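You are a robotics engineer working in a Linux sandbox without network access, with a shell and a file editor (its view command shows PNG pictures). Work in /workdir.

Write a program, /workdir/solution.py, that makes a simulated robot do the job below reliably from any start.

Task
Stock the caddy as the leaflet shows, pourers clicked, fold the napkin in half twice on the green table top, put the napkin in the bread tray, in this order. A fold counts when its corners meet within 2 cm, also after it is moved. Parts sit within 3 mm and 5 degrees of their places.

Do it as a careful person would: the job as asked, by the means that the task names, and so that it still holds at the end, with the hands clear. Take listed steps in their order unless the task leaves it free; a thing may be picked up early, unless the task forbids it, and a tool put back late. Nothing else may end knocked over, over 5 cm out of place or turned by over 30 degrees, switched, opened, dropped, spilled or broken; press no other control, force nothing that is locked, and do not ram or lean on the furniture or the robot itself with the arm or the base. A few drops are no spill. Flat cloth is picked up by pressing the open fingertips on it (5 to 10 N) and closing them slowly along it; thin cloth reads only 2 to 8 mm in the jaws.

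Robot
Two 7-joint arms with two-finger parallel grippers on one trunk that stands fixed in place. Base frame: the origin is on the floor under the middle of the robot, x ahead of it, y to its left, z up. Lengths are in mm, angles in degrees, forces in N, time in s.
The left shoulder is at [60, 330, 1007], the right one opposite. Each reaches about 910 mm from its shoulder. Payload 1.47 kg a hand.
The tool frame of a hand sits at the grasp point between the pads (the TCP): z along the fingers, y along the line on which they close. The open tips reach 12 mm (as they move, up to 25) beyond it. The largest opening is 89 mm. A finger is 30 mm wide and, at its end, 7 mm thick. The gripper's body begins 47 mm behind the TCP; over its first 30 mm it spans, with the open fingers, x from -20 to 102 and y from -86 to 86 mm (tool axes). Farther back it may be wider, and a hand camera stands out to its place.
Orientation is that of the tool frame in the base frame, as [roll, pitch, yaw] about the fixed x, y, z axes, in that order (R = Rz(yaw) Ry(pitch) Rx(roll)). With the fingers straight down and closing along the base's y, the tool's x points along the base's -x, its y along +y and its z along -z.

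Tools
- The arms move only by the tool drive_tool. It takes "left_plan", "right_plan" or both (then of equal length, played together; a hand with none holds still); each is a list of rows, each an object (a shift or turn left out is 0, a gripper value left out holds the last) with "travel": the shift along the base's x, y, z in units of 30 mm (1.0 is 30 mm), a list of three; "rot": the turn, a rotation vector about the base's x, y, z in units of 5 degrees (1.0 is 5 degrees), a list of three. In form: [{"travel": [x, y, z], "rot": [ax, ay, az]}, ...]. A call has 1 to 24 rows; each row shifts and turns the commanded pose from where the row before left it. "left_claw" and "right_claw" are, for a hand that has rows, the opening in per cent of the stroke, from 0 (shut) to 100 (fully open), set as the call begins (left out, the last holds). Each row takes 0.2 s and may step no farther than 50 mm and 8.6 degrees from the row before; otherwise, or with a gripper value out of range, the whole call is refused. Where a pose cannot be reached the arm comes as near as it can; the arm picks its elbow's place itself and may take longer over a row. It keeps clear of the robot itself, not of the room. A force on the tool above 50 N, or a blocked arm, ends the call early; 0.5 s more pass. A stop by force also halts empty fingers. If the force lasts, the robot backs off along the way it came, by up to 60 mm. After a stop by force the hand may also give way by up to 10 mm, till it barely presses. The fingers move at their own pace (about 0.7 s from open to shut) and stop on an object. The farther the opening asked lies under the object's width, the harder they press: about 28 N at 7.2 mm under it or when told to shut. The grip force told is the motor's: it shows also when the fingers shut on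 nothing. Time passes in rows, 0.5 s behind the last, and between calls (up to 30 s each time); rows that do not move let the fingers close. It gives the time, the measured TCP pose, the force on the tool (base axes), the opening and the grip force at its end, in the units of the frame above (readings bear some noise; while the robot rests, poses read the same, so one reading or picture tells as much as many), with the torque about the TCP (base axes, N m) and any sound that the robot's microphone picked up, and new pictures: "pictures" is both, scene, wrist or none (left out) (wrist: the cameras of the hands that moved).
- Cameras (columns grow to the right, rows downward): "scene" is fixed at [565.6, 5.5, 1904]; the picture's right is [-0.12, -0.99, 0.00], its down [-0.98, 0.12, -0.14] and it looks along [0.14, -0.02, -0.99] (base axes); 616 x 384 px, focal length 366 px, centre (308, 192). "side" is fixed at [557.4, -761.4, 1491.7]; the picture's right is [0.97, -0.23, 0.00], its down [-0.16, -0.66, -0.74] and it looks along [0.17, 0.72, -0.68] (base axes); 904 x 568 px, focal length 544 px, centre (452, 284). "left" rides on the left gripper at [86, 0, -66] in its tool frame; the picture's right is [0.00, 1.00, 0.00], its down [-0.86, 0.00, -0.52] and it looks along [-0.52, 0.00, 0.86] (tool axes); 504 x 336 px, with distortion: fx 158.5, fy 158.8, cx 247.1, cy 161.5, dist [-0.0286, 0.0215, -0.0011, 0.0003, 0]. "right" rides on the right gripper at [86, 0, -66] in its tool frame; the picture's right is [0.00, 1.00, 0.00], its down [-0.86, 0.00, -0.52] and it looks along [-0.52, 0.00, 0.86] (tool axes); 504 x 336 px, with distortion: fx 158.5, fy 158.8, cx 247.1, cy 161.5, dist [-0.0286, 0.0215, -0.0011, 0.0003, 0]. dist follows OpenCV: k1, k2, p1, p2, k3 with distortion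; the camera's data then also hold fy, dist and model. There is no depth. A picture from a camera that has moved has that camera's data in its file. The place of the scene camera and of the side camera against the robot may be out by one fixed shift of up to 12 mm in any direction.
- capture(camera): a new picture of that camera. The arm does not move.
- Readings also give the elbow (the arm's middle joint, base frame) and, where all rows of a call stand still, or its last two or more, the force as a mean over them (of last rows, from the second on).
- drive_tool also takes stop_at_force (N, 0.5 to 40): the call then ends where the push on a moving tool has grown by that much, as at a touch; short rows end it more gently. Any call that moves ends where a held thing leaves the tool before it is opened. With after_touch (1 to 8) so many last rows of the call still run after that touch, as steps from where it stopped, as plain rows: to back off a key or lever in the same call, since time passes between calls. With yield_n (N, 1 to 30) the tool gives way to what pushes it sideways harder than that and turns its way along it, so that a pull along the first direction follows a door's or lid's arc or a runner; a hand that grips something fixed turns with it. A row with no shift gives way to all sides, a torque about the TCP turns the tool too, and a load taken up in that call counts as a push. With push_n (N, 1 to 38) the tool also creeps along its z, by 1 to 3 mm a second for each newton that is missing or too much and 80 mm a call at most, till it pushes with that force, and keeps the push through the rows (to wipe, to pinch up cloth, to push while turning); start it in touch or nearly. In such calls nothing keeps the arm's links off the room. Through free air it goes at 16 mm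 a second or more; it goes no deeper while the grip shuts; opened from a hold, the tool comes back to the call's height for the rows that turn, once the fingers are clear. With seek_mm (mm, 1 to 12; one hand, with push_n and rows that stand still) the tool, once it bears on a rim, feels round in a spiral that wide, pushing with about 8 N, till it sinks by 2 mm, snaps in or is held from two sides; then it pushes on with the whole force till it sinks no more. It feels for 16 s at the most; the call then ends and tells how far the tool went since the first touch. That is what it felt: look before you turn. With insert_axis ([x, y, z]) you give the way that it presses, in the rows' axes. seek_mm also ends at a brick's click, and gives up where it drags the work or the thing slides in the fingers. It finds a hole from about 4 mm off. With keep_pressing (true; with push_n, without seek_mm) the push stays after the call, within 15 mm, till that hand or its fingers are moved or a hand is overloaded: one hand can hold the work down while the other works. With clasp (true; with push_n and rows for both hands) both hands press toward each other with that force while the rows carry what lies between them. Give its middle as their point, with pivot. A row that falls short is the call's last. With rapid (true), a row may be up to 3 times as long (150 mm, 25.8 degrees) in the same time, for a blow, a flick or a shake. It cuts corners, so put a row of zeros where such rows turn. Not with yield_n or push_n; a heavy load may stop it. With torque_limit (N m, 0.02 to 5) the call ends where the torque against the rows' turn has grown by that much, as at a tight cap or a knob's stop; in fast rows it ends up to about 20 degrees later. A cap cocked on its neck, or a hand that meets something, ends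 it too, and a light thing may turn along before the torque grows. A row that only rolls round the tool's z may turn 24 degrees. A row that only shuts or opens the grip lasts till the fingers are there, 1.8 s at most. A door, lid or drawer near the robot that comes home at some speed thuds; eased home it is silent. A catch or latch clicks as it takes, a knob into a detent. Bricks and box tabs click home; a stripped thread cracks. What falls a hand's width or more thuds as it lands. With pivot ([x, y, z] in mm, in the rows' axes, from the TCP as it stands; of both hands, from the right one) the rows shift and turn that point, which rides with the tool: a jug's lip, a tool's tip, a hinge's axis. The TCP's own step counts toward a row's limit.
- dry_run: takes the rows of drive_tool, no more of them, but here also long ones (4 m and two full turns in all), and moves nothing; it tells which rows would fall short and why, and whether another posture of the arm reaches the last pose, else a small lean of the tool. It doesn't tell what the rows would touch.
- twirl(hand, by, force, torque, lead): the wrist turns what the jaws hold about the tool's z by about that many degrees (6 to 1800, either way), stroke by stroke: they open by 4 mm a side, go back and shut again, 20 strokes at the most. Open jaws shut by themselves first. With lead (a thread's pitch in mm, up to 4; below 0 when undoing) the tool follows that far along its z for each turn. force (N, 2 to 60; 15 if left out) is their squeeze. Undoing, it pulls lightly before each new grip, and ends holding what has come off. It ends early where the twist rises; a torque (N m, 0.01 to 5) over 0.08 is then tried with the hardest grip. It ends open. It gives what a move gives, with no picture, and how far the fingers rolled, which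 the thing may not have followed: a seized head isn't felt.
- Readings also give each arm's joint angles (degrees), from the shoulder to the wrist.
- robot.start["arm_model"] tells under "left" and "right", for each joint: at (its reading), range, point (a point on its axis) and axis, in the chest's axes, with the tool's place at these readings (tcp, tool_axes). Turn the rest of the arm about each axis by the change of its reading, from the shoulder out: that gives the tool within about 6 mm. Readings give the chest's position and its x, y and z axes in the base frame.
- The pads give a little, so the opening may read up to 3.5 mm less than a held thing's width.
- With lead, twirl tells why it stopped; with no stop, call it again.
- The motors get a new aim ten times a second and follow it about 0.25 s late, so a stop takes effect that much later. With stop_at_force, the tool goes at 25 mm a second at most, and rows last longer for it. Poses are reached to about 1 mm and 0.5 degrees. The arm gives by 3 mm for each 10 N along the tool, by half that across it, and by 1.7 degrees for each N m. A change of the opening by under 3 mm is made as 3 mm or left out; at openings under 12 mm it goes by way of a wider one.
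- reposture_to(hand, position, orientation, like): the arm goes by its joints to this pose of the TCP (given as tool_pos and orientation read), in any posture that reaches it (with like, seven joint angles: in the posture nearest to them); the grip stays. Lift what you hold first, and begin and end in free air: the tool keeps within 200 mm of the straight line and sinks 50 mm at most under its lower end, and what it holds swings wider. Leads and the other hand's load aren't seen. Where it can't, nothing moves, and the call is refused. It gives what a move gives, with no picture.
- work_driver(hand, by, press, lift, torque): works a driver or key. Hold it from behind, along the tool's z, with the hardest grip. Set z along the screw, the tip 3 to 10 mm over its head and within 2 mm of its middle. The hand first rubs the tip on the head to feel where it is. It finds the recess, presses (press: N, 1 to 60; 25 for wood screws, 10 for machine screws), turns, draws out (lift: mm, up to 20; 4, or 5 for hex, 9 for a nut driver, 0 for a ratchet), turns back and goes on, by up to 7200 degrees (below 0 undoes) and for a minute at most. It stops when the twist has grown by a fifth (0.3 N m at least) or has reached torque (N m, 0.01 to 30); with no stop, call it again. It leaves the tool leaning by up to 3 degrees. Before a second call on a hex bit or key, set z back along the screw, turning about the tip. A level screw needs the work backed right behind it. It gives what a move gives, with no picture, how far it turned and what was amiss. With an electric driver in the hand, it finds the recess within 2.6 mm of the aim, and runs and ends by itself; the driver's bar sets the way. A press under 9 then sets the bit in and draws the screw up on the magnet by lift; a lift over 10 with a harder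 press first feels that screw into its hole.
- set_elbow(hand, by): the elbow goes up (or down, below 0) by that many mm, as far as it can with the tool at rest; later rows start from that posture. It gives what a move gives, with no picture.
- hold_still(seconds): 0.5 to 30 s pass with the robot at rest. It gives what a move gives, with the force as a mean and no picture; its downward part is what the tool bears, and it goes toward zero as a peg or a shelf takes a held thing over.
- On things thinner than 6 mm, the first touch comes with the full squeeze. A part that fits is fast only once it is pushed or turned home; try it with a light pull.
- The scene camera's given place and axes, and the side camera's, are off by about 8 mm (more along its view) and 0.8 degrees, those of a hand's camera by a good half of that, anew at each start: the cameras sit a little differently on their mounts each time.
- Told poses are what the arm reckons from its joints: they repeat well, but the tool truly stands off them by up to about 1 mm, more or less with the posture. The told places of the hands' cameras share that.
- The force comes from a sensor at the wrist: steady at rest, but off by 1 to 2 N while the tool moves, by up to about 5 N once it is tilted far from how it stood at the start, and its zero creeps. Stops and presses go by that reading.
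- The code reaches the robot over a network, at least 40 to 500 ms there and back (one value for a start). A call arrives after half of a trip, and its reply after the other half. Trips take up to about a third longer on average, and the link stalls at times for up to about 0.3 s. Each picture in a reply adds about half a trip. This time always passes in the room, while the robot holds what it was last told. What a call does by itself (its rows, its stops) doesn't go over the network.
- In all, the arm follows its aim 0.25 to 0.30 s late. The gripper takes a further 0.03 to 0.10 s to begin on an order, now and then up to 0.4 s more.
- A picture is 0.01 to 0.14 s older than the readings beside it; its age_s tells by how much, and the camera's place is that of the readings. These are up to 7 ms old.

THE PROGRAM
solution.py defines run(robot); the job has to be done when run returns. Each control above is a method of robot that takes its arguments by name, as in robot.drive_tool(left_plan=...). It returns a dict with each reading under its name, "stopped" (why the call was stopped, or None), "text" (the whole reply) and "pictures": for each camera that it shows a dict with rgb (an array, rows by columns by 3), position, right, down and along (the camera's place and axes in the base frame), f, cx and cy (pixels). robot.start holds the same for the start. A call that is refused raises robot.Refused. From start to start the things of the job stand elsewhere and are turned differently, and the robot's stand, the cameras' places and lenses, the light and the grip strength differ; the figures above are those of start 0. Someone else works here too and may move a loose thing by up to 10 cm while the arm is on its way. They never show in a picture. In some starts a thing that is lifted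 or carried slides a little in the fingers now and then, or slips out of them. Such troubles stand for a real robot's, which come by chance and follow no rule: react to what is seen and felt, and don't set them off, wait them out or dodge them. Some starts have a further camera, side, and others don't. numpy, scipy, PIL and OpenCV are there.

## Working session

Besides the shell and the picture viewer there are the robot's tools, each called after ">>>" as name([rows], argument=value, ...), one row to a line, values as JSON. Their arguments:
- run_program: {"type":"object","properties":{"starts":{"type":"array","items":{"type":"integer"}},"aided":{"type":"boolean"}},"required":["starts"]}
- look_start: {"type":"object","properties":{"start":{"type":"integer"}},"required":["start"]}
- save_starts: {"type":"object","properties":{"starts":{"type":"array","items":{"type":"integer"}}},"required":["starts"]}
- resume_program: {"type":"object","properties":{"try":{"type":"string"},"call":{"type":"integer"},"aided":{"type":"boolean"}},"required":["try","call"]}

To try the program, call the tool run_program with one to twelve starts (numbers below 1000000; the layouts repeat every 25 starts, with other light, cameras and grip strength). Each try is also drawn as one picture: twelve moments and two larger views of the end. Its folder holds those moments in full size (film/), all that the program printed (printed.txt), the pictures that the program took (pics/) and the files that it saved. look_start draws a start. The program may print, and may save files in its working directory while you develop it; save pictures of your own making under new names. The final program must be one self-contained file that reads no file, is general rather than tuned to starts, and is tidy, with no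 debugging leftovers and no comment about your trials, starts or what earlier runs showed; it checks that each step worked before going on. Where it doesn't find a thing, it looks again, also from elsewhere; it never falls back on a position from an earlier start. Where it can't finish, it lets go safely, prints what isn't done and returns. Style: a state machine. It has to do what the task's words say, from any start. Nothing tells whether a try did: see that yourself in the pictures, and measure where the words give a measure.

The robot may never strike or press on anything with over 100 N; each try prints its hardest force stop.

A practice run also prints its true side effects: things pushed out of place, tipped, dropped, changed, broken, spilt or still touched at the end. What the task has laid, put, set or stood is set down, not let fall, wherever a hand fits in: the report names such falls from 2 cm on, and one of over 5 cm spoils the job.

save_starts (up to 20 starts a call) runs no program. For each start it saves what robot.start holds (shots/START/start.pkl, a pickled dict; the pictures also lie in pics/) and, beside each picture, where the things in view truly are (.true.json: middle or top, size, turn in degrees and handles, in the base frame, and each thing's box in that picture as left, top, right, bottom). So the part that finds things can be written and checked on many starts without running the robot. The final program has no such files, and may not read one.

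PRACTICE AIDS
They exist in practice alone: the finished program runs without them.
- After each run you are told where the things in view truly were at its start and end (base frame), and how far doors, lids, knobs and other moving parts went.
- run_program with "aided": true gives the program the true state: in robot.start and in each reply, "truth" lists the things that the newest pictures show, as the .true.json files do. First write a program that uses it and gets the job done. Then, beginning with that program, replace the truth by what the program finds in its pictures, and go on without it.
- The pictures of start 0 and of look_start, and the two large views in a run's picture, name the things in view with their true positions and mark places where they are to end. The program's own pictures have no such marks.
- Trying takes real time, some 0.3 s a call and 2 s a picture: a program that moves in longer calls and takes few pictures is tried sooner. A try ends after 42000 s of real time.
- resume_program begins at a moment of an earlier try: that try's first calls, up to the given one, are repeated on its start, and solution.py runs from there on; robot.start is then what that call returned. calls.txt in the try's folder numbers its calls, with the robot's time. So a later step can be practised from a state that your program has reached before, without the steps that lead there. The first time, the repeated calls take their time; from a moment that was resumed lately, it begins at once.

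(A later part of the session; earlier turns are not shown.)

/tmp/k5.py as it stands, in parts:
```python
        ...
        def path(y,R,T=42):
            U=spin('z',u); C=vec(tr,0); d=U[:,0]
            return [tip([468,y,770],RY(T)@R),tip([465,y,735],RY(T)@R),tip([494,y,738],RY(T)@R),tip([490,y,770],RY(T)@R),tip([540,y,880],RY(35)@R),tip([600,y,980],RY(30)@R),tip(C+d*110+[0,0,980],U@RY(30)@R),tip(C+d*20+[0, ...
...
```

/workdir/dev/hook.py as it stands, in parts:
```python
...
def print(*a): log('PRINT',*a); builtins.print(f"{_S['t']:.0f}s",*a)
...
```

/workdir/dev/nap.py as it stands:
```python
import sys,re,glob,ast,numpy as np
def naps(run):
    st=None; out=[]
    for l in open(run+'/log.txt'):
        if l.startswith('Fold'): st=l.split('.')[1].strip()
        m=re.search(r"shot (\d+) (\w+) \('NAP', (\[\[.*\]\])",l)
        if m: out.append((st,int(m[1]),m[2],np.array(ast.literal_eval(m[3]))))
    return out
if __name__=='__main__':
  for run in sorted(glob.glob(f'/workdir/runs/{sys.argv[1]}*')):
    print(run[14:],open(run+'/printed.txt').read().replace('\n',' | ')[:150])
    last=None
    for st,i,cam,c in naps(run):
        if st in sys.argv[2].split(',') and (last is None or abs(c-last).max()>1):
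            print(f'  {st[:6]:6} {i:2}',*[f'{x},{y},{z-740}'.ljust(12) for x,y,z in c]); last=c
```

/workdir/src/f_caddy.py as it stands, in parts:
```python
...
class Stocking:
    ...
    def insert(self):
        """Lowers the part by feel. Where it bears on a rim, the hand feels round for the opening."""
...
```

>>> run_program(starts=[11,13,22,61,12,19,3,7,16,18,21,4], aided=true)

```text
start 11: the program ran to its end; ended at 768 s after 445 calls; force stops 0; side effects: none; picture: runs/015_start11/film.png
truly, at the start (base frame, mm): oil bottle middle [690.0, -159.0, 790.0], turned -90.0 degrees; number stand middle [699.0, -227.0, 800.0], turned -63.0 degrees; vinegar bottle middle [693.0, -313.0, 790.0], turned -90.0 degrees; salt shaker middle [631.0, -151.0, 772.0], turned -102.0 degrees; toothpick pot middle [631.0, -311.0, 767.0], turned -120.0 degrees; pepper shaker middle [626.0, -239.0, 772.0], turned -87.0 degrees; toothpick cover middle [552.0, -262.0, 756.0], turned -89.0 degrees; table number middle [550.0, -330.0, 769.0], turned -80.0 degrees; pourer middle [620.0, -89.0, 760.0], turned -96.0 degrees; pourer middle [562.0, -108.0, 760.0], turned -123.0 degrees; napkin middle [735.0, 99.0, 740.0], its own corners [[561.0, 279.0, 741.0], [559.0, -65.0, 741.0], [900.0, -73.0, 741.0], [903.0, 270.0, 741.0]], 100% lying open; green table top top [925.0, 100.0, 740.0], turned -90.0 degrees; bread tray top [729.0, 456.0, 746.0], turned -66.0 degrees
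truly, at the end (base frame, mm): oil bottle middle [839.0, -165.0, 798.0], turned -124.0 degrees; number stand middle [838.0, -225.0, 808.0], turned -72.0 degrees; vinegar bottle middle [840.0, -285.0, 798.0], turned -74.0 degrees; salt shaker middle [777.0, -166.0, 780.0], turned -119.0 degrees; toothpick pot middle [778.0, -225.0, 775.0], turned -131.0 degrees; pepper shaker middle [776.0, -285.0, 780.0], turned -89.0 degrees; toothpick cover middle [778.0, -226.0, 792.0], turned -98.0 degrees; table number middle [838.0, -225.0, 879.0], turned -90.0 degrees; pourer middle [840.0, -285.0, 858.0], turned -54.0 degrees; pourer middle [839.0, -165.0, 858.0], turned -176.0 degrees; napkin middle [724.0, 458.0, 751.0], its own corners [[612.0, 490.0, 749.0], [608.0, 474.0, 747.0], [620.0, 496.0, 749.0], [623.0, 476.0, 747.0]], 27% lying open; green table top top [925.0, 100.0, 740.0], turned -90.0 degrees; bread tray top [729.0, 456.0, 746.0], turned -66.0 degrees; bread tray middle [729.0, 456.0, 757.0], turned -66.0 degrees
0s variant 27.0 27.0 True ((3, 2), 0.3)
516s done
767s done

start 13: the program ran to its end; ended at 481 s after 338 calls; force stops 0; side effects: none; picture: runs/015_start13/film.png
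truly, at the start (base frame, mm): oil bottle middle [700.0, -143.0, 790.0], turned -111.0 degrees; number stand middle [684.0, -271.0, 800.0], turned -73.0 degrees; vinegar bottle middle [765.0, -389.0, 790.0], turned -76.0 degrees; salt shaker middle [609.0, -176.0, 772.0], turned -76.0 degrees; toothpick pot middle [671.0, -409.0, 767.0], turned -113.0 degrees; pepper shaker middle [695.0, -334.0, 772.0], turned -78.0 degrees; toothpick cover middle [621.0, -336.0, 756.0], turned -88.0 degrees; table number middle [597.0, -433.0, 769.0], turned -75.0 degrees; pourer middle [605.0, -88.0, 760.0], turned -118.0 degrees; pourer middle [550.0, -86.0, 760.0], turned -119.0 degrees; napkin middle [735.0, 99.0, 740.0], its own corners [[561.0, 279.0, 741.0], [559.0, -65.0, 741.0], [900.0, -73.0, 741.0], [903.0, 270.0, 741.0]], 100% lying open; green table top top [925.0, 100.0, 740.0], turned -90.0 degrees; bread tray top [677.0, 437.0, 746.0], turned -84.0 degrees
truly, at the end (base frame, mm): oil bottle middle [839.0, -166.0, 798.0], turned -144.0 degrees; number stand middle [838.0, -226.0, 808.0], turned -78.0 degrees; vinegar bottle middle [837.0, -284.0, 798.0], turned -52.0 degrees; salt shaker middle [609.0, -176.0, 772.0], turned -76.0 degrees; toothpick pot middle [671.0, -409.0, 767.0], turned -113.0 degrees; pepper shaker middle [695.0, -334.0, 772.0], turned -78.0 degrees; toothpick cover middle [621.0, -336.0, 756.0], turned -88.0 degrees; table number middle [838.0, -225.0, 879.0], turned -93.0 degrees; pourer middle [838.0, -284.0, 859.0], turned -76.0 degrees; pourer middle [839.0, -166.0, 858.0], turned -173.0 degrees; napkin middle [671.0, 445.0, 751.0], its own corners [[575.0, 502.0, 747.0], [572.0, 505.0, 747.0], [579.0, 504.0, 749.0], [579.0,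 481.0, 747.0]], 26% lying open; green table top top [925.0, 100.0, 740.0], turned -90.0 degrees; bread tray top [677.0, 437.0, 746.0], turned -84.0 degrees; bread tray middle [677.0, 437.0, 757.0], turned -84.0 degrees
0s variant 20.0 27.0 True ((3, 2), 0.3)
304s Not done: could not click the pourer
481s done

start 22: the program ran to its end; ended at 587 s after 445 calls; force stops 0; side effects: none; picture: runs/015_start22/film.png
truly, at the start (base frame, mm): oil bottle middle [679.0, -138.0, 790.0], turned -94.0 degrees; number stand middle [690.0, -244.0, 800.0], turned -118.0 degrees; vinegar bottle middle [701.0, -324.0, 790.0], turned -123.0 degrees; salt shaker middle [602.0, -106.0, 772.0], turned -82.0 degrees; toothpick pot middle [632.0, -295.0, 767.0], turned -98.0 degrees; pepper shaker middle [605.0, -195.0, 772.0], turned -95.0 degrees; toothpick cover middle [580.0, -258.0, 756.0], turned -90.0 degrees; table number middle [596.0, -360.0, 769.0], turned -99.0 degrees; pourer middle [538.0, -15.0, 760.0], turned -65.0 degrees; pourer middle [545.0, -112.0, 760.0], turned -92.0 degrees; napkin middle [735.0, 99.0, 740.0], its own corners [[561.0, 279.0, 741.0], [559.0, -65.0, 741.0], [900.0, -73.0, 741.0], [903.0, 270.0, 741.0]], 100% lying open; green table top top [925.0, 100.0, 740.0], turned -90.0 degrees; bread tray top [686.0, 449.0, 746.0], turned -59.0 degrees
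truly, at the end (base frame, mm): oil bottle middle [838.0, -164.0, 798.0], turned -130.0 degrees; number stand middle [838.0, -224.0, 808.0], turned -126.0 degrees; vinegar bottle middle [838.0, -285.0, 798.0], turned -105.0 degrees; salt shaker middle [776.0, -164.0, 780.0], turned -113.0 degrees; pepper shaker middle [776.0, -284.0, 780.0], turned -100.0 degrees; toothpick cover middle [777.0, -225.0, 792.0], turned -99.0 degrees; table number middle [838.0, -224.0, 879.0], turned -89.0 degrees; pourer middle [838.0, -285.0, 858.0], turned -85.0 degrees; pourer middle [838.0, -164.0, 858.0], turned -146.0 degrees; napkin middle [702.0, 388.0, 760.0], its own corners [[663.0, 287.0, 741.0], [744.0, 258.0, 744.0], [586.0, 485.0, 748.0], [587.0, 475.0, 747.0]], 34% lying open; green table top top [925.0, 100.0, 740.0], turned -90.0 degrees; bread tray top [686.0, 449.0, 746.0], turned -59.0 degrees; bread tray middle [686.0, 449.0, 757.0], turned -59.0 degrees
0s variant 27.0 19.0 False ((1, 3), 0.5)
395s done
585s Not done: the napkin does not lie in the tray

start 61: the program ran to its end; ended at 607 s after 450 calls; force stops 0; side effects: none; picture: runs/015_start61/film.png
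truly, at the start (base frame, mm): oil bottle middle [690.0, -159.0, 790.0], turned -90.0 degrees; number stand middle [699.0, -227.0, 800.0], turned -63.0 degrees; vinegar bottle middle [693.0, -313.0, 790.0], turned -90.0 degrees; salt shaker middle [631.0, -151.0, 772.0], turned -102.0 degrees; toothpick pot middle [631.0, -311.0, 767.0], turned -120.0 degrees; pepper shaker middle [626.0, -239.0, 772.0], turned -87.0 degrees; toothpick cover middle [552.0, -262.0, 756.0], turned -89.0 degrees; table number middle [550.0, -330.0, 769.0], turned -80.0 degrees; pourer middle [620.0, -89.0, 760.0], turned -96.0 degrees; pourer middle [562.0, -108.0, 760.0], turned -123.0 degrees; napkin middle [735.0, 99.0, 740.0], its own corners [[561.0, 279.0, 741.0], [559.0, -65.0, 741.0], [900.0, -73.0, 741.0], [903.0, 270.0, 741.0]], 100% lying open; green table top top [925.0, 100.0, 740.0], turned -90.0 degrees; bread tray top [729.0, 456.0, 746.0], turned -66.0 degrees
truly, at the end (base frame, mm): oil bottle middle [838.0, -164.0, 798.0], turned -123.0 degrees; number stand middle [837.0, -225.0, 808.0], turned -75.0 degrees; vinegar bottle middle [838.0, -284.0, 798.0], turned -76.0 degrees; salt shaker middle [776.0, -165.0, 780.0], turned -118.0 degrees; toothpick pot middle [777.0, -225.0, 775.0], turned -131.0 degrees; pepper shaker middle [776.0, -284.0, 780.0], turned -88.0 degrees; toothpick cover middle [777.0, -225.0, 792.0], turned -98.0 degrees; table number middle [837.0, -224.0, 879.0], turned -90.0 degrees; pourer middle [838.0, -284.0, 858.0], turned -72.0 degrees; pourer middle [838.0, -164.0, 858.0], turned -164.0 degrees; napkin middle [725.0, 451.0, 752.0], its own corners [[666.0, 352.0, 747.0], [680.0, 346.0, 747.0], [678.0, 352.0, 749.0], [682.0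, 354.0, 747.0]], 26% lying open; green table top top [925.0, 100.0, 740.0], turned -90.0 degrees; bread tray top [729.0, 456.0, 746.0], turned -66.0 degrees; bread tray middle [729.0, 456.0, 757.0], turned -66.0 degrees
0s variant 20.0 27.0 True ((1, 3), 0.7)
401s done
607s done

start 12: the program ran to its end; ended at 647 s after 434 calls; force stops 0; side effects: none; picture: runs/015_start12/film.png
truly, at the start (base frame, mm): oil bottle middle [707.0, -158.0, 790.0], turned -91.0 degrees; number stand middle [674.0, -245.0, 800.0], turned -104.0 degrees; vinegar bottle middle [703.0, -340.0, 790.0], turned -73.0 degrees; salt shaker middle [627.0, -130.0, 772.0], turned -107.0 degrees; toothpick pot middle [634.0, -321.0, 767.0], turned -64.0 degrees; pepper shaker middle [619.0, -231.0, 772.0], turned -94.0 degrees; toothpick cover middle [537.0, -251.0, 756.0], turned -77.0 degrees; table number middle [661.0, -436.0, 769.0], turned -93.0 degrees; pourer middle [529.0, -85.0, 760.0], turned -96.0 degrees; pourer middle [543.0, -166.0, 760.0], turned -108.0 degrees; napkin middle [735.0, 99.0, 740.0], its own corners [[561.0, 279.0, 741.0], [559.0, -65.0, 741.0], [900.0, -73.0, 741.0], [903.0, 270.0, 741.0]], 100% lying open; green table top top [925.0, 100.0, 740.0], turned -90.0 degrees; bread tray top [734.0, 454.0, 746.0], turned -95.0 degrees
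truly, at the end (base frame, mm): oil bottle middle [837.0, -166.0, 798.0], turned -123.0 degrees; number stand middle [837.0, -224.0, 808.0], turned -112.0 degrees; vinegar bottle middle [837.0, -285.0, 798.0], turned -54.0 degrees; salt shaker middle [777.0, -166.0, 780.0], turned -135.0 degrees; toothpick pot middle [776.0, -226.0, 775.0], turned -73.0 degrees; pepper shaker middle [776.0, -285.0, 780.0], turned -95.0 degrees; toothpick cover middle [776.0, -225.0, 792.0], turned -86.0 degrees; table number middle [837.0, -225.0, 879.0], turned -89.0 degrees; pourer middle [837.0, -166.0, 858.0], turned -141.0 degrees; pourer middle [837.0, -285.0, 858.0], turned -94.0 degrees; napkin middle [729.0, 458.0, 754.0], its own corners [[701.0, 389.0, 748.0], [701.0, 374.0, 747.0], [642.0, 398.0, 754.0], [641.0, 412.0, 747.0]], 24% lying open; green table top top [925.0, 100.0, 740.0], turned -90.0 degrees; bread tray top [734.0, 454.0, 746.0], turned -95.0 degrees; bread tray middle [734.0, 454.0, 757.0], turned -95.0 degrees
0s variant 27.0 27.0 False ((1, 3), 0.7)
436s done
646s done

start 19: the program ran to its end; ended at 549 s after 429 calls; force stops 0; side effects: none; picture: runs/015_start19/film.png
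truly, at the start (base frame, mm): oil bottle middle [707.0, -167.0, 790.0], turned -91.0 degrees; number stand middle [689.0, -260.0, 800.0], turned -76.0 degrees; vinegar bottle middle [716.0, -377.0, 790.0], turned -94.0 degrees; salt shaker middle [645.0, -97.0, 772.0], turned -64.0 degrees; toothpick pot middle [610.0, -215.0, 767.0], turned -88.0 degrees; pepper shaker middle [673.0, -319.0, 772.0], turned -88.0 degrees; toothpick cover middle [537.0, -256.0, 756.0], turned -93.0 degrees; table number middle [607.0, -357.0, 769.0], turned -92.0 degrees; pourer middle [588.0, -133.0, 760.0], turned -125.0 degrees; pourer middle [602.0, -269.0, 760.0], turned -55.0 degrees; napkin middle [735.0, 99.0, 740.0], its own corners [[561.0, 279.0, 741.0], [559.0, -65.0, 741.0], [900.0, -73.0, 741.0], [903.0, 270.0, 741.0]], 100% lying open; green table top top [925.0, 100.0, 740.0], turned -90.0 degrees; bread tray top [734.0, 463.0, 746.0], turned -76.0 degrees; cruet caddy middle [810.0, -225.0, 751.0], turned -90.0 degrees
truly, at the end (base frame, mm): oil bottle middle [838.0, -165.0, 798.0], turned -123.0 degrees; number stand middle [837.0, -225.0, 808.0], turned -82.0 degrees; vinegar bottle middle [838.0, -285.0, 798.0], turned -61.0 degrees; salt shaker middle [776.0, -165.0, 780.0], turned -95.0 degrees; pepper shaker middle [776.0, -285.0, 780.0], turned -81.0 degrees; toothpick cover middle [778.0, -226.0, 792.0], turned -102.0 degrees; table number middle [837.0, -225.0, 879.0], turned -90.0 degrees; pourer middle [838.0, -165.0, 858.0], turned -170.0 degrees; pourer middle [838.0, -285.0, 858.0], turned -34.0 degrees; napkin middle [717.0, 478.0, 753.0], its own corners [[607.0, 515.0, 748.0], [614.0, 519.0, 747.0], [629.0, 524.0, 749.0], [633.0, 479.0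, 746.0]], 24% lying open; green table top top [925.0, 100.0, 740.0], turned -90.0 degrees; bread tray top [734.0, 463.0, 746.0], turned -76.0 degrees; bread tray middle [734.0, 463.0, 757.0], turned -76.0 degrees
0s variant 27.0 19.0 False ((3, 2), 0.3)
370s done
549s done

start 3: the program ran to its end; ended at 621 s after 442 calls; force stops 0; side effects: none; picture: runs/015_start3/film.png
truly, at the start (base frame, mm): oil bottle middle [683.0, -133.0, 790.0], turned -88.0 degrees; number stand middle [682.0, -261.0, 800.0], turned -76.0 degrees; vinegar bottle middle [764.0, -376.0, 790.0], turned -102.0 degrees; salt shaker middle [625.0, -149.0, 772.0], turned -98.0 degrees; toothpick pot middle [671.0, -358.0, 767.0], turned -83.0 degrees; pepper shaker middle [613.0, -246.0, 772.0], turned -96.0 degrees; toothpick cover middle [543.0, -240.0, 756.0], turned -103.0 degrees; table number middle [596.0, -400.0, 769.0], turned -79.0 degrees; pourer middle [627.0, -92.0, 760.0], turned -118.0 degrees; pourer middle [544.0, -128.0, 760.0], turned -58.0 degrees; napkin middle [735.0, 99.0, 740.0], its own corners [[561.0, 279.0, 741.0], [559.0, -65.0, 741.0], [900.0, -73.0, 741.0], [903.0, 270.0, 741.0]], 100% lying open; green table top top [925.0, 100.0, 740.0], turned -90.0 degrees; bread tray top [765.0, 440.0, 746.0], turned -75.0 degrees
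truly, at the end (base frame, mm): oil bottle middle [839.0, -166.0, 798.0], turned -124.0 degrees; number stand middle [838.0, -225.0, 808.0], turned -78.0 degrees; vinegar bottle middle [837.0, -286.0, 798.0], turned -80.0 degrees; salt shaker middle [778.0, -166.0, 780.0], turned -124.0 degrees; pepper shaker middle [777.0, -286.0, 780.0], turned -95.0 degrees; toothpick cover middle [778.0, -225.0, 792.0], turned -113.0 degrees; table number middle [838.0, -226.0, 879.0], turned -90.0 degrees; pourer middle [837.0, -286.0, 858.0], turned 9.0 degrees; pourer middle [839.0, -166.0, 858.0], turned -93.0 degrees; napkin middle [762.0, 438.0, 750.0], its own corners [[691.0, 343.0, 747.0], [704.0, 338.0, 749.0], [698.0, 352.0, 749.0], [707.0, 345.0, 747.0]], 27% lying open; green table top top [925.0, 100.0, 740.0], turned -90.0 degrees; bread tray top [765.0, 440.0, 746.0], turned -75.0 degrees; bread tray middle [765.0, 440.0, 757.0], turned -75.0 degrees
0s variant 27.0 19.0 False ((1, 3), 0.7)
423s done
621s done

start 7: the program ran to its end; ended at 594 s after 462 calls; force stops 0; side effects: none; picture: runs/015_start7/film.png
truly, at the start (base frame, mm): oil bottle middle [693.0, -120.0, 790.0], turned -74.0 degrees; number stand middle [675.0, -200.0, 800.0], turned -77.0 degrees; vinegar bottle middle [770.0, -376.0, 790.0], turned -105.0 degrees; salt shaker middle [623.0, -131.0, 772.0], turned -104.0 degrees; toothpick pot middle [634.0, -377.0, 767.0], turned -91.0 degrees; pepper shaker middle [709.0, -285.0, 772.0], turned -106.0 degrees; toothpick cover middle [625.0, -313.0, 756.0], turned -63.0 degrees; table number middle [569.0, -405.0, 769.0], turned -92.0 degrees; pourer middle [527.0, -85.0, 760.0], turned -101.0 degrees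; pourer middle [579.0, -225.0, 760.0], turned -83.0 degrees; napkin middle [735.0, 99.0, 740.0], its own corners [[561.0, 279.0, 741.0], [559.0, -65.0, 741.0], [900.0, -73.0, 741.0], [903.0, 270.0, 741.0]], 100% lying open; green table top top [925.0, 100.0, 740.0], turned -90.0 degrees; bread tray top [748.0, 453.0, 746.0], turned -122.0 degrees
truly, at the end (base frame, mm): oil bottle middle [840.0, -164.0, 798.0], turned -110.0 degrees; number stand middle [840.0, -224.0, 808.0], turned -92.0 degrees; vinegar bottle middle [840.0, -284.0, 798.0], turned -84.0 degrees; salt shaker middle [779.0, -164.0, 780.0], turned -133.0 degrees; toothpick pot middle [778.0, -224.0, 775.0], turned -95.0 degrees; pepper shaker middle [778.0, -284.0, 780.0], turned -101.0 degrees; toothpick cover middle [778.0, -225.0, 792.0], turned -65.0 degrees; table number middle [839.0, -224.0, 879.0], turned -90.0 degrees; pourer middle [840.0, -284.0, 858.0], turned -103.0 degrees; pourer middle [840.0, -164.0, 858.0], turned -135.0 degrees; napkin middle [736.0, 448.0, 752.0], its own corners [[624.0, 448.0, 747.0], [621.0, 428.0, 747.0], [630.0, 428.0, 750.0], [635.0, 436.0, 747.0]], 26% lying open; green table top top [925.0, 100.0, 740.0], turned -90.0 degrees; bread tray top [748.0, 453.0, 746.0], turned -122.0 degrees; bread tray middle [748.0, 453.0, 757.0], turned -122.0 degrees
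0s variant 20.0 19.0 True ((1, 3), 0.7)
64s The number stand has left the jaws.
393s done
594s done

start 16: the program ran to its end; ended at 561 s after 438 calls; force stops 0; side effects: none; picture: runs/015_start16/film.png
truly, at the start (base frame, mm): oil bottle middle [696.0, -167.0, 790.0], turned -82.0 degrees; number stand middle [701.0, -303.0, 800.0], turned -102.0 degrees; vinegar bottle middle [702.0, -368.0, 790.0], turned -98.0 degrees; salt shaker middle [700.0, -103.0, 772.0], turned -82.0 degrees; toothpick pot middle [625.0, -230.0, 767.0], turned -74.0 degrees; pepper shaker middle [608.0, -146.0, 772.0], turned -53.0 degrees; toothpick cover middle [637.0, -313.0, 756.0], turned -106.0 degrees; table number middle [573.0, -319.0, 769.0], turned -71.0 degrees; pourer middle [526.0, -80.0, 760.0], turned -85.0 degrees; pourer middle [548.0, -260.0, 760.0], turned -58.0 degrees; napkin middle [735.0, 99.0, 740.0], its own corners [[561.0, 279.0, 741.0], [559.0, -65.0, 741.0], [900.0, -73.0, 741.0], [903.0, 270.0, 741.0]], 100% lying open; green table top top [925.0, 100.0, 740.0], turned -90.0 degrees; bread tray top [754.0, 486.0, 746.0], turned -60.0 degrees
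truly, at the end (base frame, mm): oil bottle middle [838.0, -165.0, 798.0], turned -156.0 degrees; number stand middle [838.0, -225.0, 808.0], turned -105.0 degrees; vinegar bottle middle [838.0, -285.0, 798.0], turned -76.0 degrees; salt shaker middle [777.0, -164.0, 780.0], turned -111.0 degrees; toothpick pot middle [777.0, -225.0, 775.0], turned -93.0 degrees; pepper shaker middle [777.0, -286.0, 780.0], turned -64.0 degrees; toothpick cover middle [777.0, -225.0, 792.0], turned -108.0 degrees; table number middle [838.0, -224.0, 879.0], turned -90.0 degrees; pourer middle [838.0, -285.0, 858.0], turned -84.0 degrees; pourer middle [838.0, -165.0, 858.0], turned -94.0 degrees; napkin middle [758.0, 491.0, 756.0], its own corners [[705.0, 380.0, 747.0], [714.0, 372.0, 747.0], [719.0, 379.0, 748.0], [842.0, 482.0, 747.0]], 25% lying open; green table top top [925.0, 100.0, 740.0], turned -90.0 degrees; bread tray top [754.0, 486.0, 746.0], turned -60.0 degrees; bread tray middle [754.0, 486.0, 757.0], turned -60.0 degrees
0s variant 20.0 27.0 True ((1, 3), 0.7)
378s done
561s done

start 18: the program ran to its end; ended at 564 s after 431 calls; force stops 0; side effects: none; picture: runs/015_start18/film.png
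truly, at the start (base frame, mm): oil bottle middle [679.0, -146.0, 790.0], turned -103.0 degrees; number stand middle [694.0, -293.0, 800.0], turned -74.0 degrees; vinegar bottle middle [738.0, -375.0, 790.0], turned -56.0 degrees; salt shaker middle [608.0, -149.0, 772.0], turned -88.0 degrees; toothpick pot middle [602.0, -289.0, 767.0], turned -90.0 degrees; pepper shaker middle [691.0, -212.0, 772.0], turned -112.0 degrees; toothpick cover middle [669.0, -375.0, 756.0], turned -104.0 degrees; table number middle [675.0, -444.0, 769.0], turned -87.0 degrees; pourer middle [533.0, -68.0, 760.0], turned -66.0 degrees; pourer middle [539.0, -129.0, 760.0], turned -91.0 degrees; napkin middle [735.0, 99.0, 740.0], its own corners [[561.0, 279.0, 741.0], [559.0, -65.0, 741.0], [900.0, -73.0, 741.0], [903.0, 270.0, 741.0]], 100% lying open; green table top top [925.0, 100.0, 740.0], turned -90.0 degrees; bread tray top [742.0, 435.0, 746.0], turned -90.0 degrees; bread tray middle [742.0, 435.0, 757.0], turned -90.0 degrees
truly, at the end (base frame, mm): oil bottle middle [839.0, -166.0, 798.0], turned -127.0 degrees; number stand middle [837.0, -226.0, 808.0], turned -77.0 degrees; vinegar bottle middle [840.0, -285.0, 798.0], turned -35.0 degrees; salt shaker middle [776.0, -165.0, 780.0], turned -115.0 degrees; toothpick pot middle [776.0, -226.0, 775.0], turned -102.0 degrees; pepper shaker middle [778.0, -286.0, 780.0], turned -114.0 degrees; toothpick cover middle [776.0, -226.0, 792.0], turned -100.0 degrees; table number middle [837.0, -226.0, 879.0], turned -89.0 degrees; pourer middle [840.0, -285.0, 858.0], turned -72.0 degrees; pourer middle [839.0, -166.0, 858.0], turned -141.0 degrees; napkin middle [733.0, 444.0, 751.0], its own corners [[640.0, 515.0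, 747.0], [639.0, 515.0, 748.0], [653.0, 517.0, 749.0], [642.0, 489.0, 747.0]], 26% lying open; green table top top [925.0, 100.0, 740.0], turned -90.0 degrees; bread tray top [742.0, 435.0, 746.0], turned -90.0 degrees; bread tray middle [742.0, 435.0, 757.0], turned -90.0 degrees
0s variant 20.0 19.0 False ((3, 2), 0.3)
390s done
564s done

start 21: the program ran to its end; ended at 602 s after 451 calls; force stops 0; side effects: none; picture: runs/015_start21/film.png
truly, at the start (base frame, mm): oil bottle middle [677.0, -123.0, 790.0], turned -106.0 degrees; number stand middle [688.0, -194.0, 800.0], turned -112.0 degrees; vinegar bottle middle [676.0, -311.0, 790.0], turned -64.0 degrees; salt shaker middle [608.0, -147.0, 772.0], turned -71.0 degrees; toothpick pot middle [651.0, -396.0, 767.0], turned -113.0 degrees; pepper shaker middle [610.0, -234.0, 772.0], turned -72.0 degrees; toothpick cover middle [594.0, -306.0, 756.0], turned -92.0 degrees; table number middle [580.0, -414.0, 769.0], turned -83.0 degrees; pourer middle [557.0, -84.0, 760.0], turned -78.0 degrees; pourer middle [534.0, -239.0, 760.0], turned -86.0 degrees; napkin middle [735.0, 99.0, 740.0], its own corners [[561.0, 279.0, 741.0], [559.0, -65.0, 741.0], [900.0, -73.0, 741.0], [903.0, 270.0, 741.0]], 100% lying open; green table top top [925.0, 100.0, 740.0], turned -90.0 degrees; bread tray top [697.0, 461.0, 746.0], turned -79.0 degrees; cruet caddy middle [810.0, -225.0, 751.0], turned -90.0 degrees
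truly, at the end (base frame, mm): oil bottle middle [839.0, -165.0, 798.0], turned -142.0 degrees; number stand middle [838.0, -225.0, 808.0], turned -124.0 degrees; vinegar bottle middle [838.0, -285.0, 798.0], turned -48.0 degrees; salt shaker middle [778.0, -165.0, 780.0], turned -98.0 degrees; toothpick pot middle [778.0, -224.0, 775.0], turned -115.0 degrees; pepper shaker middle [777.0, -286.0, 780.0], turned -73.0 degrees; toothpick cover middle [777.0, -224.0, 792.0], turned -95.0 degrees; table number middle [838.0, -225.0, 879.0], turned -91.0 degrees; pourer middle [838.0, -285.0, 858.0], turned -82.0 degrees; pourer middle [839.0, -165.0, 858.0], turned -122.0 degrees; napkin middle [703.0, 462.0, 754.0], its own corners [[614.0, 375.0, 747.0], [622.0, 366.0, 747.0], [622.0, 374.0, 748.0], [716.0, 387.0, 747.0]], 26% lying open; green table top top [925.0, 100.0, 740.0], turned -90.0 degrees; bread tray top [697.0, 461.0, 746.0], turned -79.0 degrees; bread tray middle [697.0, 461.0, 757.0], turned -79.0 degrees
0s variant 20.0 27.0 True ((1, 3), 0.7)
391s done
601s done

start 4: the program ran to its end; ended at 512 s after 378 calls; force stops 0; side effects: none; picture: runs/015_start4/film.png
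truly, at the start (base frame, mm): oil bottle middle [675.0, -139.0, 790.0], turned -67.0 degrees; number stand middle [704.0, -211.0, 800.0], turned -106.0 degrees; vinegar bottle middle [691.0, -348.0, 790.0], turned -100.0 degrees; salt shaker middle [609.0, -137.0, 772.0], turned -83.0 degrees; toothpick pot middle [621.0, -260.0, 767.0], turned -106.0 degrees; pepper shaker middle [678.0, -285.0, 772.0], turned -95.0 degrees; toothpick cover middle [545.0, -236.0, 756.0], turned -103.0 degrees; table number middle [552.0, -400.0, 769.0], turned -77.0 degrees; pourer middle [526.0, -97.0, 760.0], turned -83.0 degrees; pourer middle [546.0, -164.0, 760.0], turned -88.0 degrees; napkin middle [735.0, 99.0, 740.0], its own corners [[561.0, 279.0, 741.0], [559.0, -65.0, 741.0], [900.0, -73.0, 741.0], [903.0, 270.0, 741.0]], 100% lying open; green table top top [925.0, 100.0, 740.0], turned -90.0 degrees; bread tray top [721.0, 447.0, 746.0], turned -98.0 degrees
truly, at the end (base frame, mm): oil bottle middle [840.0, -165.0, 798.0], turned -102.0 degrees; number stand middle [839.0, -226.0, 808.0], turned -116.0 degrees; vinegar bottle middle [838.0, -286.0, 798.0], turned -40.0 degrees; salt shaker middle [778.0, -165.0, 780.0], turned -111.0 degrees; toothpick pot middle [777.0, -226.0, 775.0], turned -122.0 degrees; pepper shaker middle [777.0, -285.0, 780.0], turned -91.0 degrees; toothpick cover middle [778.0, -226.0, 792.0], turned -113.0 degrees; table number middle [839.0, -226.0, 879.0], turned -89.0 degrees; pourer middle [840.0, -165.0, 858.0], turned -129.0 degrees; pourer middle [838.0, -286.0, 858.0], turned -80.0 degrees; napkin middle [646.0, 90.0, 740.0], its own corners [[478.0, 268.0, 726.0], [476.0, -74.0, 725.0], [811.0, -83.0, 741.0], [813.0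, 261.0, 741.0]], 100% lying open; green table top top [925.0, 100.0, 740.0], turned -90.0 degrees; bread tray top [721.0, 447.0, 746.0], turned -98.0 degrees
0s variant 27.0 27.0 True ((3, 2), 0.3)
396s done
511s Not done: could not take the napkin
```

```bash
cd /workdir; cat > dev/rel.py <<'E'
import sys,glob,re,numpy as np; sys.path.insert(0,'/workdir/dev')
from nap import naps
def d(a,b): return f'{a[0]-b[0]},{a[1]-b[1]}'
def spread(c): return round(max(np.linalg.norm(a-b) for a in c for b in c))
for run in sorted(glob.glob(f'/workdir/runs/{sys.argv[1]}*')):
    N=naps(run); pr=open(run+'/printed.txt').read().split('\n')
    print(run[23:],pr[0][11:] if 'variant' in pr[0] else '',' | '.join(p for p in pr if 'Not' in p or 'napkin' in p))
    lay=[[]]
    for st,i,cam,c in N:
        if st=='lay_flap':
            lay[-1].append(c)
            if cam in('side','scene'): lay.append([])
    for k,l in enumerate(lay[:-1]):
        hi,lo,e=l[0],l[-2],l[-1]
        if k==0: print(f'   f1 L {d(e[0],e[3])} R {d(e[1],e[2])} z {e[:,2]-740} land L {d(e[0],lo[0])} R {d(e[1],lo[1])} zheld {lo[:2,2]-740} bottom L {d(lo[3],hi[3])} {d(e[3],lo[3])} R {d(lo[2],hi[2])} {d(e[2],lo[2])}')
        else: print(f'   f2 vs3: 0 {d(e[0],e[3])} 1 {d(e[1],e[3])} 2 {d(e[2],e[3])} spread {spread(e)} land {d(e[1],lo[1])} {d(e[2],lo[2])} zheld {lo[1:3,2]-740} bottom {d(lo[3],hi[3])} {d(e[3],lo[3])}')
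    t=[c for st,i,cam,c in N if st=='take']; ca=[c for st,i,cam,c in N if st=='carry']
    if ca: print('   carry: taken',spread(t[-1]),'z',t[-1][:,2]-740,'x',t[-1][:,0],'then',[spread(c) for c in ca])
E
python3 dev/rel.py 015
```

```text
11 27.0 27.0 True ((3, 2), 0.3) 
   f1 L 9,-3 R 0,4 z [16  2  1  1] land L 45,0 R 39,3 zheld [27 28] bottom L 0,0 0,0 R 0,1 0,-1
   f2 vs3: 0 -5,-15 1 11,-10 2 -9,-16 spread 21 land 46,-1 26,-5 zheld [41 31] bottom -1,0 0,0
   carry: taken 28 z [16 24 18  9] x [487 471 487 483] then [29, 30, 25]
12 27.0 27.0 False ((1, 3), 0.7) 
   f1 L -49,-2 R -55,1 z [2 3 1 1] land L -11,4 R -15,-4 zheld [19 26] bottom L 0,0 0,0 R 0,0 0,0
   f2 vs3: 0 0,49 1 14,56 2 3,17 spread 58 land 32,-6 33,5 zheld [43 40] bottom -1,0 0,0
   carry: taken 67 z [  2   1  16 -12] x [531 529 467 494] then [66, 62, 71]
13 20.0 27.0 True ((3, 2), 0.3) 304s Not done: could not click the pourer
   f1 L 19,-6 R 5,0 z [1 2 1 1] land L 49,-1 R 35,0 zheld [33 33] bottom L 0,0 0,0 R 0,1 0,0
   f2 vs3: 0 -6,-19 1 0,-25 2 -6,-20 spread 25 land 33,-3 27,-3 zheld [36 31] bottom 2,0 0,0
   carry: taken 27 z [ 7 17 16 13] x [482 479 485 487] then [27, 27, 25]
16 20.0 27.0 True ((1, 3), 0.7) 
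   f1 L 20,-3 R 10,6 z [1 3 1 1] land L 50,1 R 40,5 zheld [35 36] bottom L 0,0 0,0 R 0,1 0,0
   f2 vs3: 0 -4,-19 1 6,-18 2 4,-6 spread 19 land 33,-3 31,-2 zheld [34 35] bottom 0,0 0,0
   carry: taken 20 z [ 9 14 11  1] x [484 485 490 499] then [236, 156, 171]
18 20.0 19.0 False ((3, 2), 0.3) 
   f1 L 25,-8 R 5,-1 z [1 2 1 1] land L 51,-4 R 24,-1 zheld [22 26] bottom L 1,-1 0,0 R -7,1 1,0
   f2 vs3: 0 -7,-25 1 0,-25 2 -11,-23 spread 26 land 32,0 21,-3 zheld [29 25] bottom 3,-1 0,0
   carry: taken 27 z [ 8 13 22 13] x [483 475 485 485] then [27, 26, 30]
19 27.0 19.0 False ((3, 2), 0.3) 
   f1 L 30,-8 R 6,0 z [1 2 1 1] land L 64,-5 R 46,-3 zheld [12 23] bottom L 1,-1 0,0 R 0,0 0,0
   f2 vs3: 0 -10,-31 1 -10,-29 2 -21,-23 spread 33 land 27,-4 16,-3 zheld [27 21] bottom -2,-2 1,0
   carry: taken 48 z [21 27 22  6] x [471 472 480 492] then [48, 48, 45]
21 20.0 27.0 True ((1, 3), 0.7) 
   f1 L 7,-2 R 7,4 z [1 2 1 1] land L 37,2 R 35,3 zheld [34 32] bottom L 0,0 0,0 R 0,0 0,0
   f2 vs3: 0 -6,-19 1 4,-13 2 0,-7 spread 20 land 32,-3 28,-3 zheld [35 32] bottom 0,0 0,-1
   carry: taken 17 z [13 13 15  1] x [483 487 489 495] then [247, 89, 103]
22 27.0 19.0 False ((1, 3), 0.5) 585s Not done: the napkin does not lie in the tray
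   f1 L -57,2 R -58,5 z [5 3 1 1] land L -17,1 R -16,-8 zheld [15 13] bottom L 7,-2 0,0 R -1,-1 0,0
   f2 vs3: 0 7,60 1 11,56 2 3,4 spread 60 land 20,-4 41,1 zheld [36 25] bottom 0,0 0,0
   carry: taken 81 z [  2   3 -14 -16] x [542 525 466 479] then [240, 281, 277]
3 27.0 19.0 False ((1, 3), 0.7) 
   f1 L 12,-3 R 0,5 z [2 2 1 1] land L 49,5 R 33,0 zheld [22 14] bottom L 0,0 0,0 R 0,0 0,0
   f2 vs3: 0 -6,-17 1 0,-11 2 -11,-15 spread 19 land 30,-3 19,-3 zheld [28 23] bottom 0,0 0,0
   carry: taken 22 z [18 18 22  4] x [476 479 479 488] then [23, 29, 16]
4 27.0 27.0 True ((3, 2), 0.3) 511s Not done: could not take the napkin
61 20.0 27.0 True ((1, 3), 0.7) 
   f1 L 8,-4 R 5,2 z [1 2 1 1] land L 35,1 R 38,-1 zheld [36 34] bottom L 0,0 0,0 R 0,0 0,0
   f2 vs3: 0 -8,-20 1 1,-18 2 -3,-14 spread 22 land 34,-5 30,-5 zheld [36 35] bottom 0,-1 0,0
   carry: taken 19 z [12 14 15  1] x [484 484 485 497] then [23, 22, 16]
7 20.0 19.0 True ((1, 3), 0.7) 
   f1 L 7,-1 R 8,4 z [1 2 1 1] land L 29,1 R 42,3 zheld [28 26] bottom L -2,1 0,0 R 6,3 0,0
   f2 vs3: 0 -5,-17 1 9,-12 2 5,-5 spread 18 land 33,-3 28,-4 zheld [29 29] bottom -1,0 0,0
   carry: taken 21 z [20 20 18  4] x [485 486 492 495] then [21, 22, 21]
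```

```bash
cd /workdir; for s in 61 13 7 16; do python3 dev/nap.py 015_start$s take,raise_flap,lay_flap,measure,turn,follow,carry,check | head -15 | tail -n +3; grep -E '^    (cloth|corner)' runs/015_start$s/log.txt | head -6 | tail -5| cut -c1-150; done
```

```text
  follow 86 479,264,-1   479,-79,-6   820,-88,1    821,256,1   
  take   87 489,263,10   490,-78,10   820,-88,1    821,256,1   
  raise_ 88 521,264,142  515,-78,141  736,-87,1    738,257,1   
  lay_fl 91 710,251,53   703,-85,52   736,-88,1    736,256,1   
  lay_fl 93 709,251,36   703,-85,34   736,-88,1    736,256,1   
  lay_fl 94 744,252,1    741,-86,2    736,-88,1    736,256,1   
  turn   96 820,2,1      484,6,2      482,10,1     825,12,1    
  turn   98 817,-4,1     482,8,2      481,13,0     822,7,1     
  take   100 817,-4,1     487,9,12     488,13,10    822,8,1     
  raise_ 101 733,-9,1     517,8,143    517,12,141   738,3,1     
  lay_fl 104 730,-16,1    702,0,52     703,4,50     736,2,1     
  lay_fl 106 729,-18,1    703,-12,36   703,-8,35    736,1,1     
  lay_fl 107 728,-19,1    737,-17,1    733,-13,3    736,1,1     
    corner (1, 1) [745.59 255.19 739.61]
    corner (1, -1) [738.13 -87.29 739.61]
    corner (1, 1) [740.61 257.24 739.61]
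    corner (1, -1) [736.12 -88.27 739.61]
    cloth [661.54  82.18 741.61] 88.21 [350.21 168.47] [[569.0, -93.0], [743.0, -90.0], [584.0, 261.0], [748.0, 255.0]]
  follow 56 478,264,-5   479,-79,-7   820,-85,1    819,259,1   
  take   57 490,264,9    490,-78,10   820,-85,1    819,259,1   
  raise_ 58 518,265,138  515,-78,141  737,-84,1    736,260,1   
  lay_fl 61 704,255,50   705,-84,50   741,-85,1    732,259,1   
  lay_fl 63 702,254,33   711,-84,33   741,-84,1    732,259,1   
  lay_fl 64 751,253,1    746,-84,2    741,-84,1    732,259,1   
  turn   66 815,-5,1     480,7,1      479,12,-2    821,14,1    
  take   68 815,-5,1     485,7,14     489,13,9     821,14,1    
  raise_ 69 736,-12,1    517,6,142    517,11,137   742,7,1     
  lay_fl 72 736,-12,1    707,-10,50   708,-5,45    742,7,1     
  lay_fl 74 738,-12,1    711,-15,36   711,-10,31   744,7,1     
  lay_fl 75 738,-12,1    744,-18,1    738,-13,3    744,7,1     
  turn   77 480,163,-3   473,169,0    479,165,3    477,143,-1  
    corner (1, 1) [739.32 260.06 739.61]
    corner (1, -1) [740.56 -85.97 739.61]
    corner (1, 1) [733.32 260.07 739.61]
    corner (1, -1) [742.56 -86.98 739.61]
    cloth [661.31  83.17 741.61] 89.36 [346.78 172.45] [[576.0, -92.0], [746.0, -84.0], [577.0, 261.0], [752.0, 256.0]]
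  follow 97 479,260,-2   480,-84,-3   822,-90,1    821,254,1   
  take   98 490,260,10   490,-83,10   822,-90,1    821,254,1   
  raise_ 99 519,261,142  519,-83,144  739,-90,1    738,254,1   
  lay_fl 102 711,251,53   705,-86,51   738,-90,1    738,253,1   
  lay_fl 104 714,252,28   710,-86,26   744,-87,1    736,254,1   
  lay_fl 105 743,253,1    752,-83,2    744,-87,1    736,254,1   
  turn   107 822,-7,1     487,0,2      483,8,1      823,1,1     
  turn   109 819,-11,1    485,2,2      481,11,0     820,-3,1    
  take   111 819,-11,1    489,3,11     489,11,10    820,-3,1    
  raise_ 112 735,-17,1    519,2,141    519,10,141   737,-5,1    
  lay_fl 115 729,-23,2    704,-6,47    706,2,48     734,-7,1    
  lay_fl 117 727,-24,4    709,-16,29   710,-8,29    733,-7,1    
  lay_fl 118 728,-24,1    742,-19,1    738,-12,3    733,-7,1    
    corner (1, 1) [743.12 253.61 740.51]
    corner (1, -1) [738.61 -88.95 740.51]
    corner (1, 1) [740.12 253.61 740.51]
    corner (1, -1) [737.61 -88.95 740.51]
    cloth [663.24  80.01 742.51] 91.65 [347.53 166.69] [[583.0, -100.0], [753.0, -86.0], [581.0, 255.0], [744.0, 254.0]]
  follow 86 478,269,-4   481,-74,-3   822,-78,1    820,266,1   
  take   87 490,269,9    490,-74,10   822,-78,1    820,266,1   
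  raise_ 88 518,270,140  518,-74,145  736,-82,1    736,262,1   
  lay_fl 91 703,258,53   707,-80,52   738,-82,1    733,262,1   
  lay_fl 93 703,258,35   708,-80,36   738,-81,1    733,262,1   
  lay_fl 94 753,259,1    748,-75,3    738,-81,1    733,262,1   
  turn   96 818,-6,1     485,11,3     479,21,0     822,14,1    
  take   98 818,-6,1     489,10,11    489,21,10    822,14,1    
  raise_ 99 736,-14,1    519,9,141    519,20,142   740,6,1     
  lay_fl 102 736,-14,1    709,-7,48    711,4,49     740,6,1     
  lay_fl 104 736,-13,1    713,-9,34    713,2,35     740,6,1     
  lay_fl 105 736,-13,1    746,-12,1    744,0,2      740,6,1     
  turn   107 481,23,-3    483,14,-1    494,16,2     501,21,1    
    corner (1, 1) [739.23 260.98 739.47]
    corner (1, -1) [740.1  -82.53 739.47]
    corner (1, 1) [735.23 259.98 739.47]
    corner (1, -1) [739.1  -81.53 739.47]
    cloth [662.08  84.82 741.47] 89.46 [349.03 174.95] [[578.0, -92.0], [751.0, -80.0], [578.0, 265.0], [754.0, 261.0]]
```

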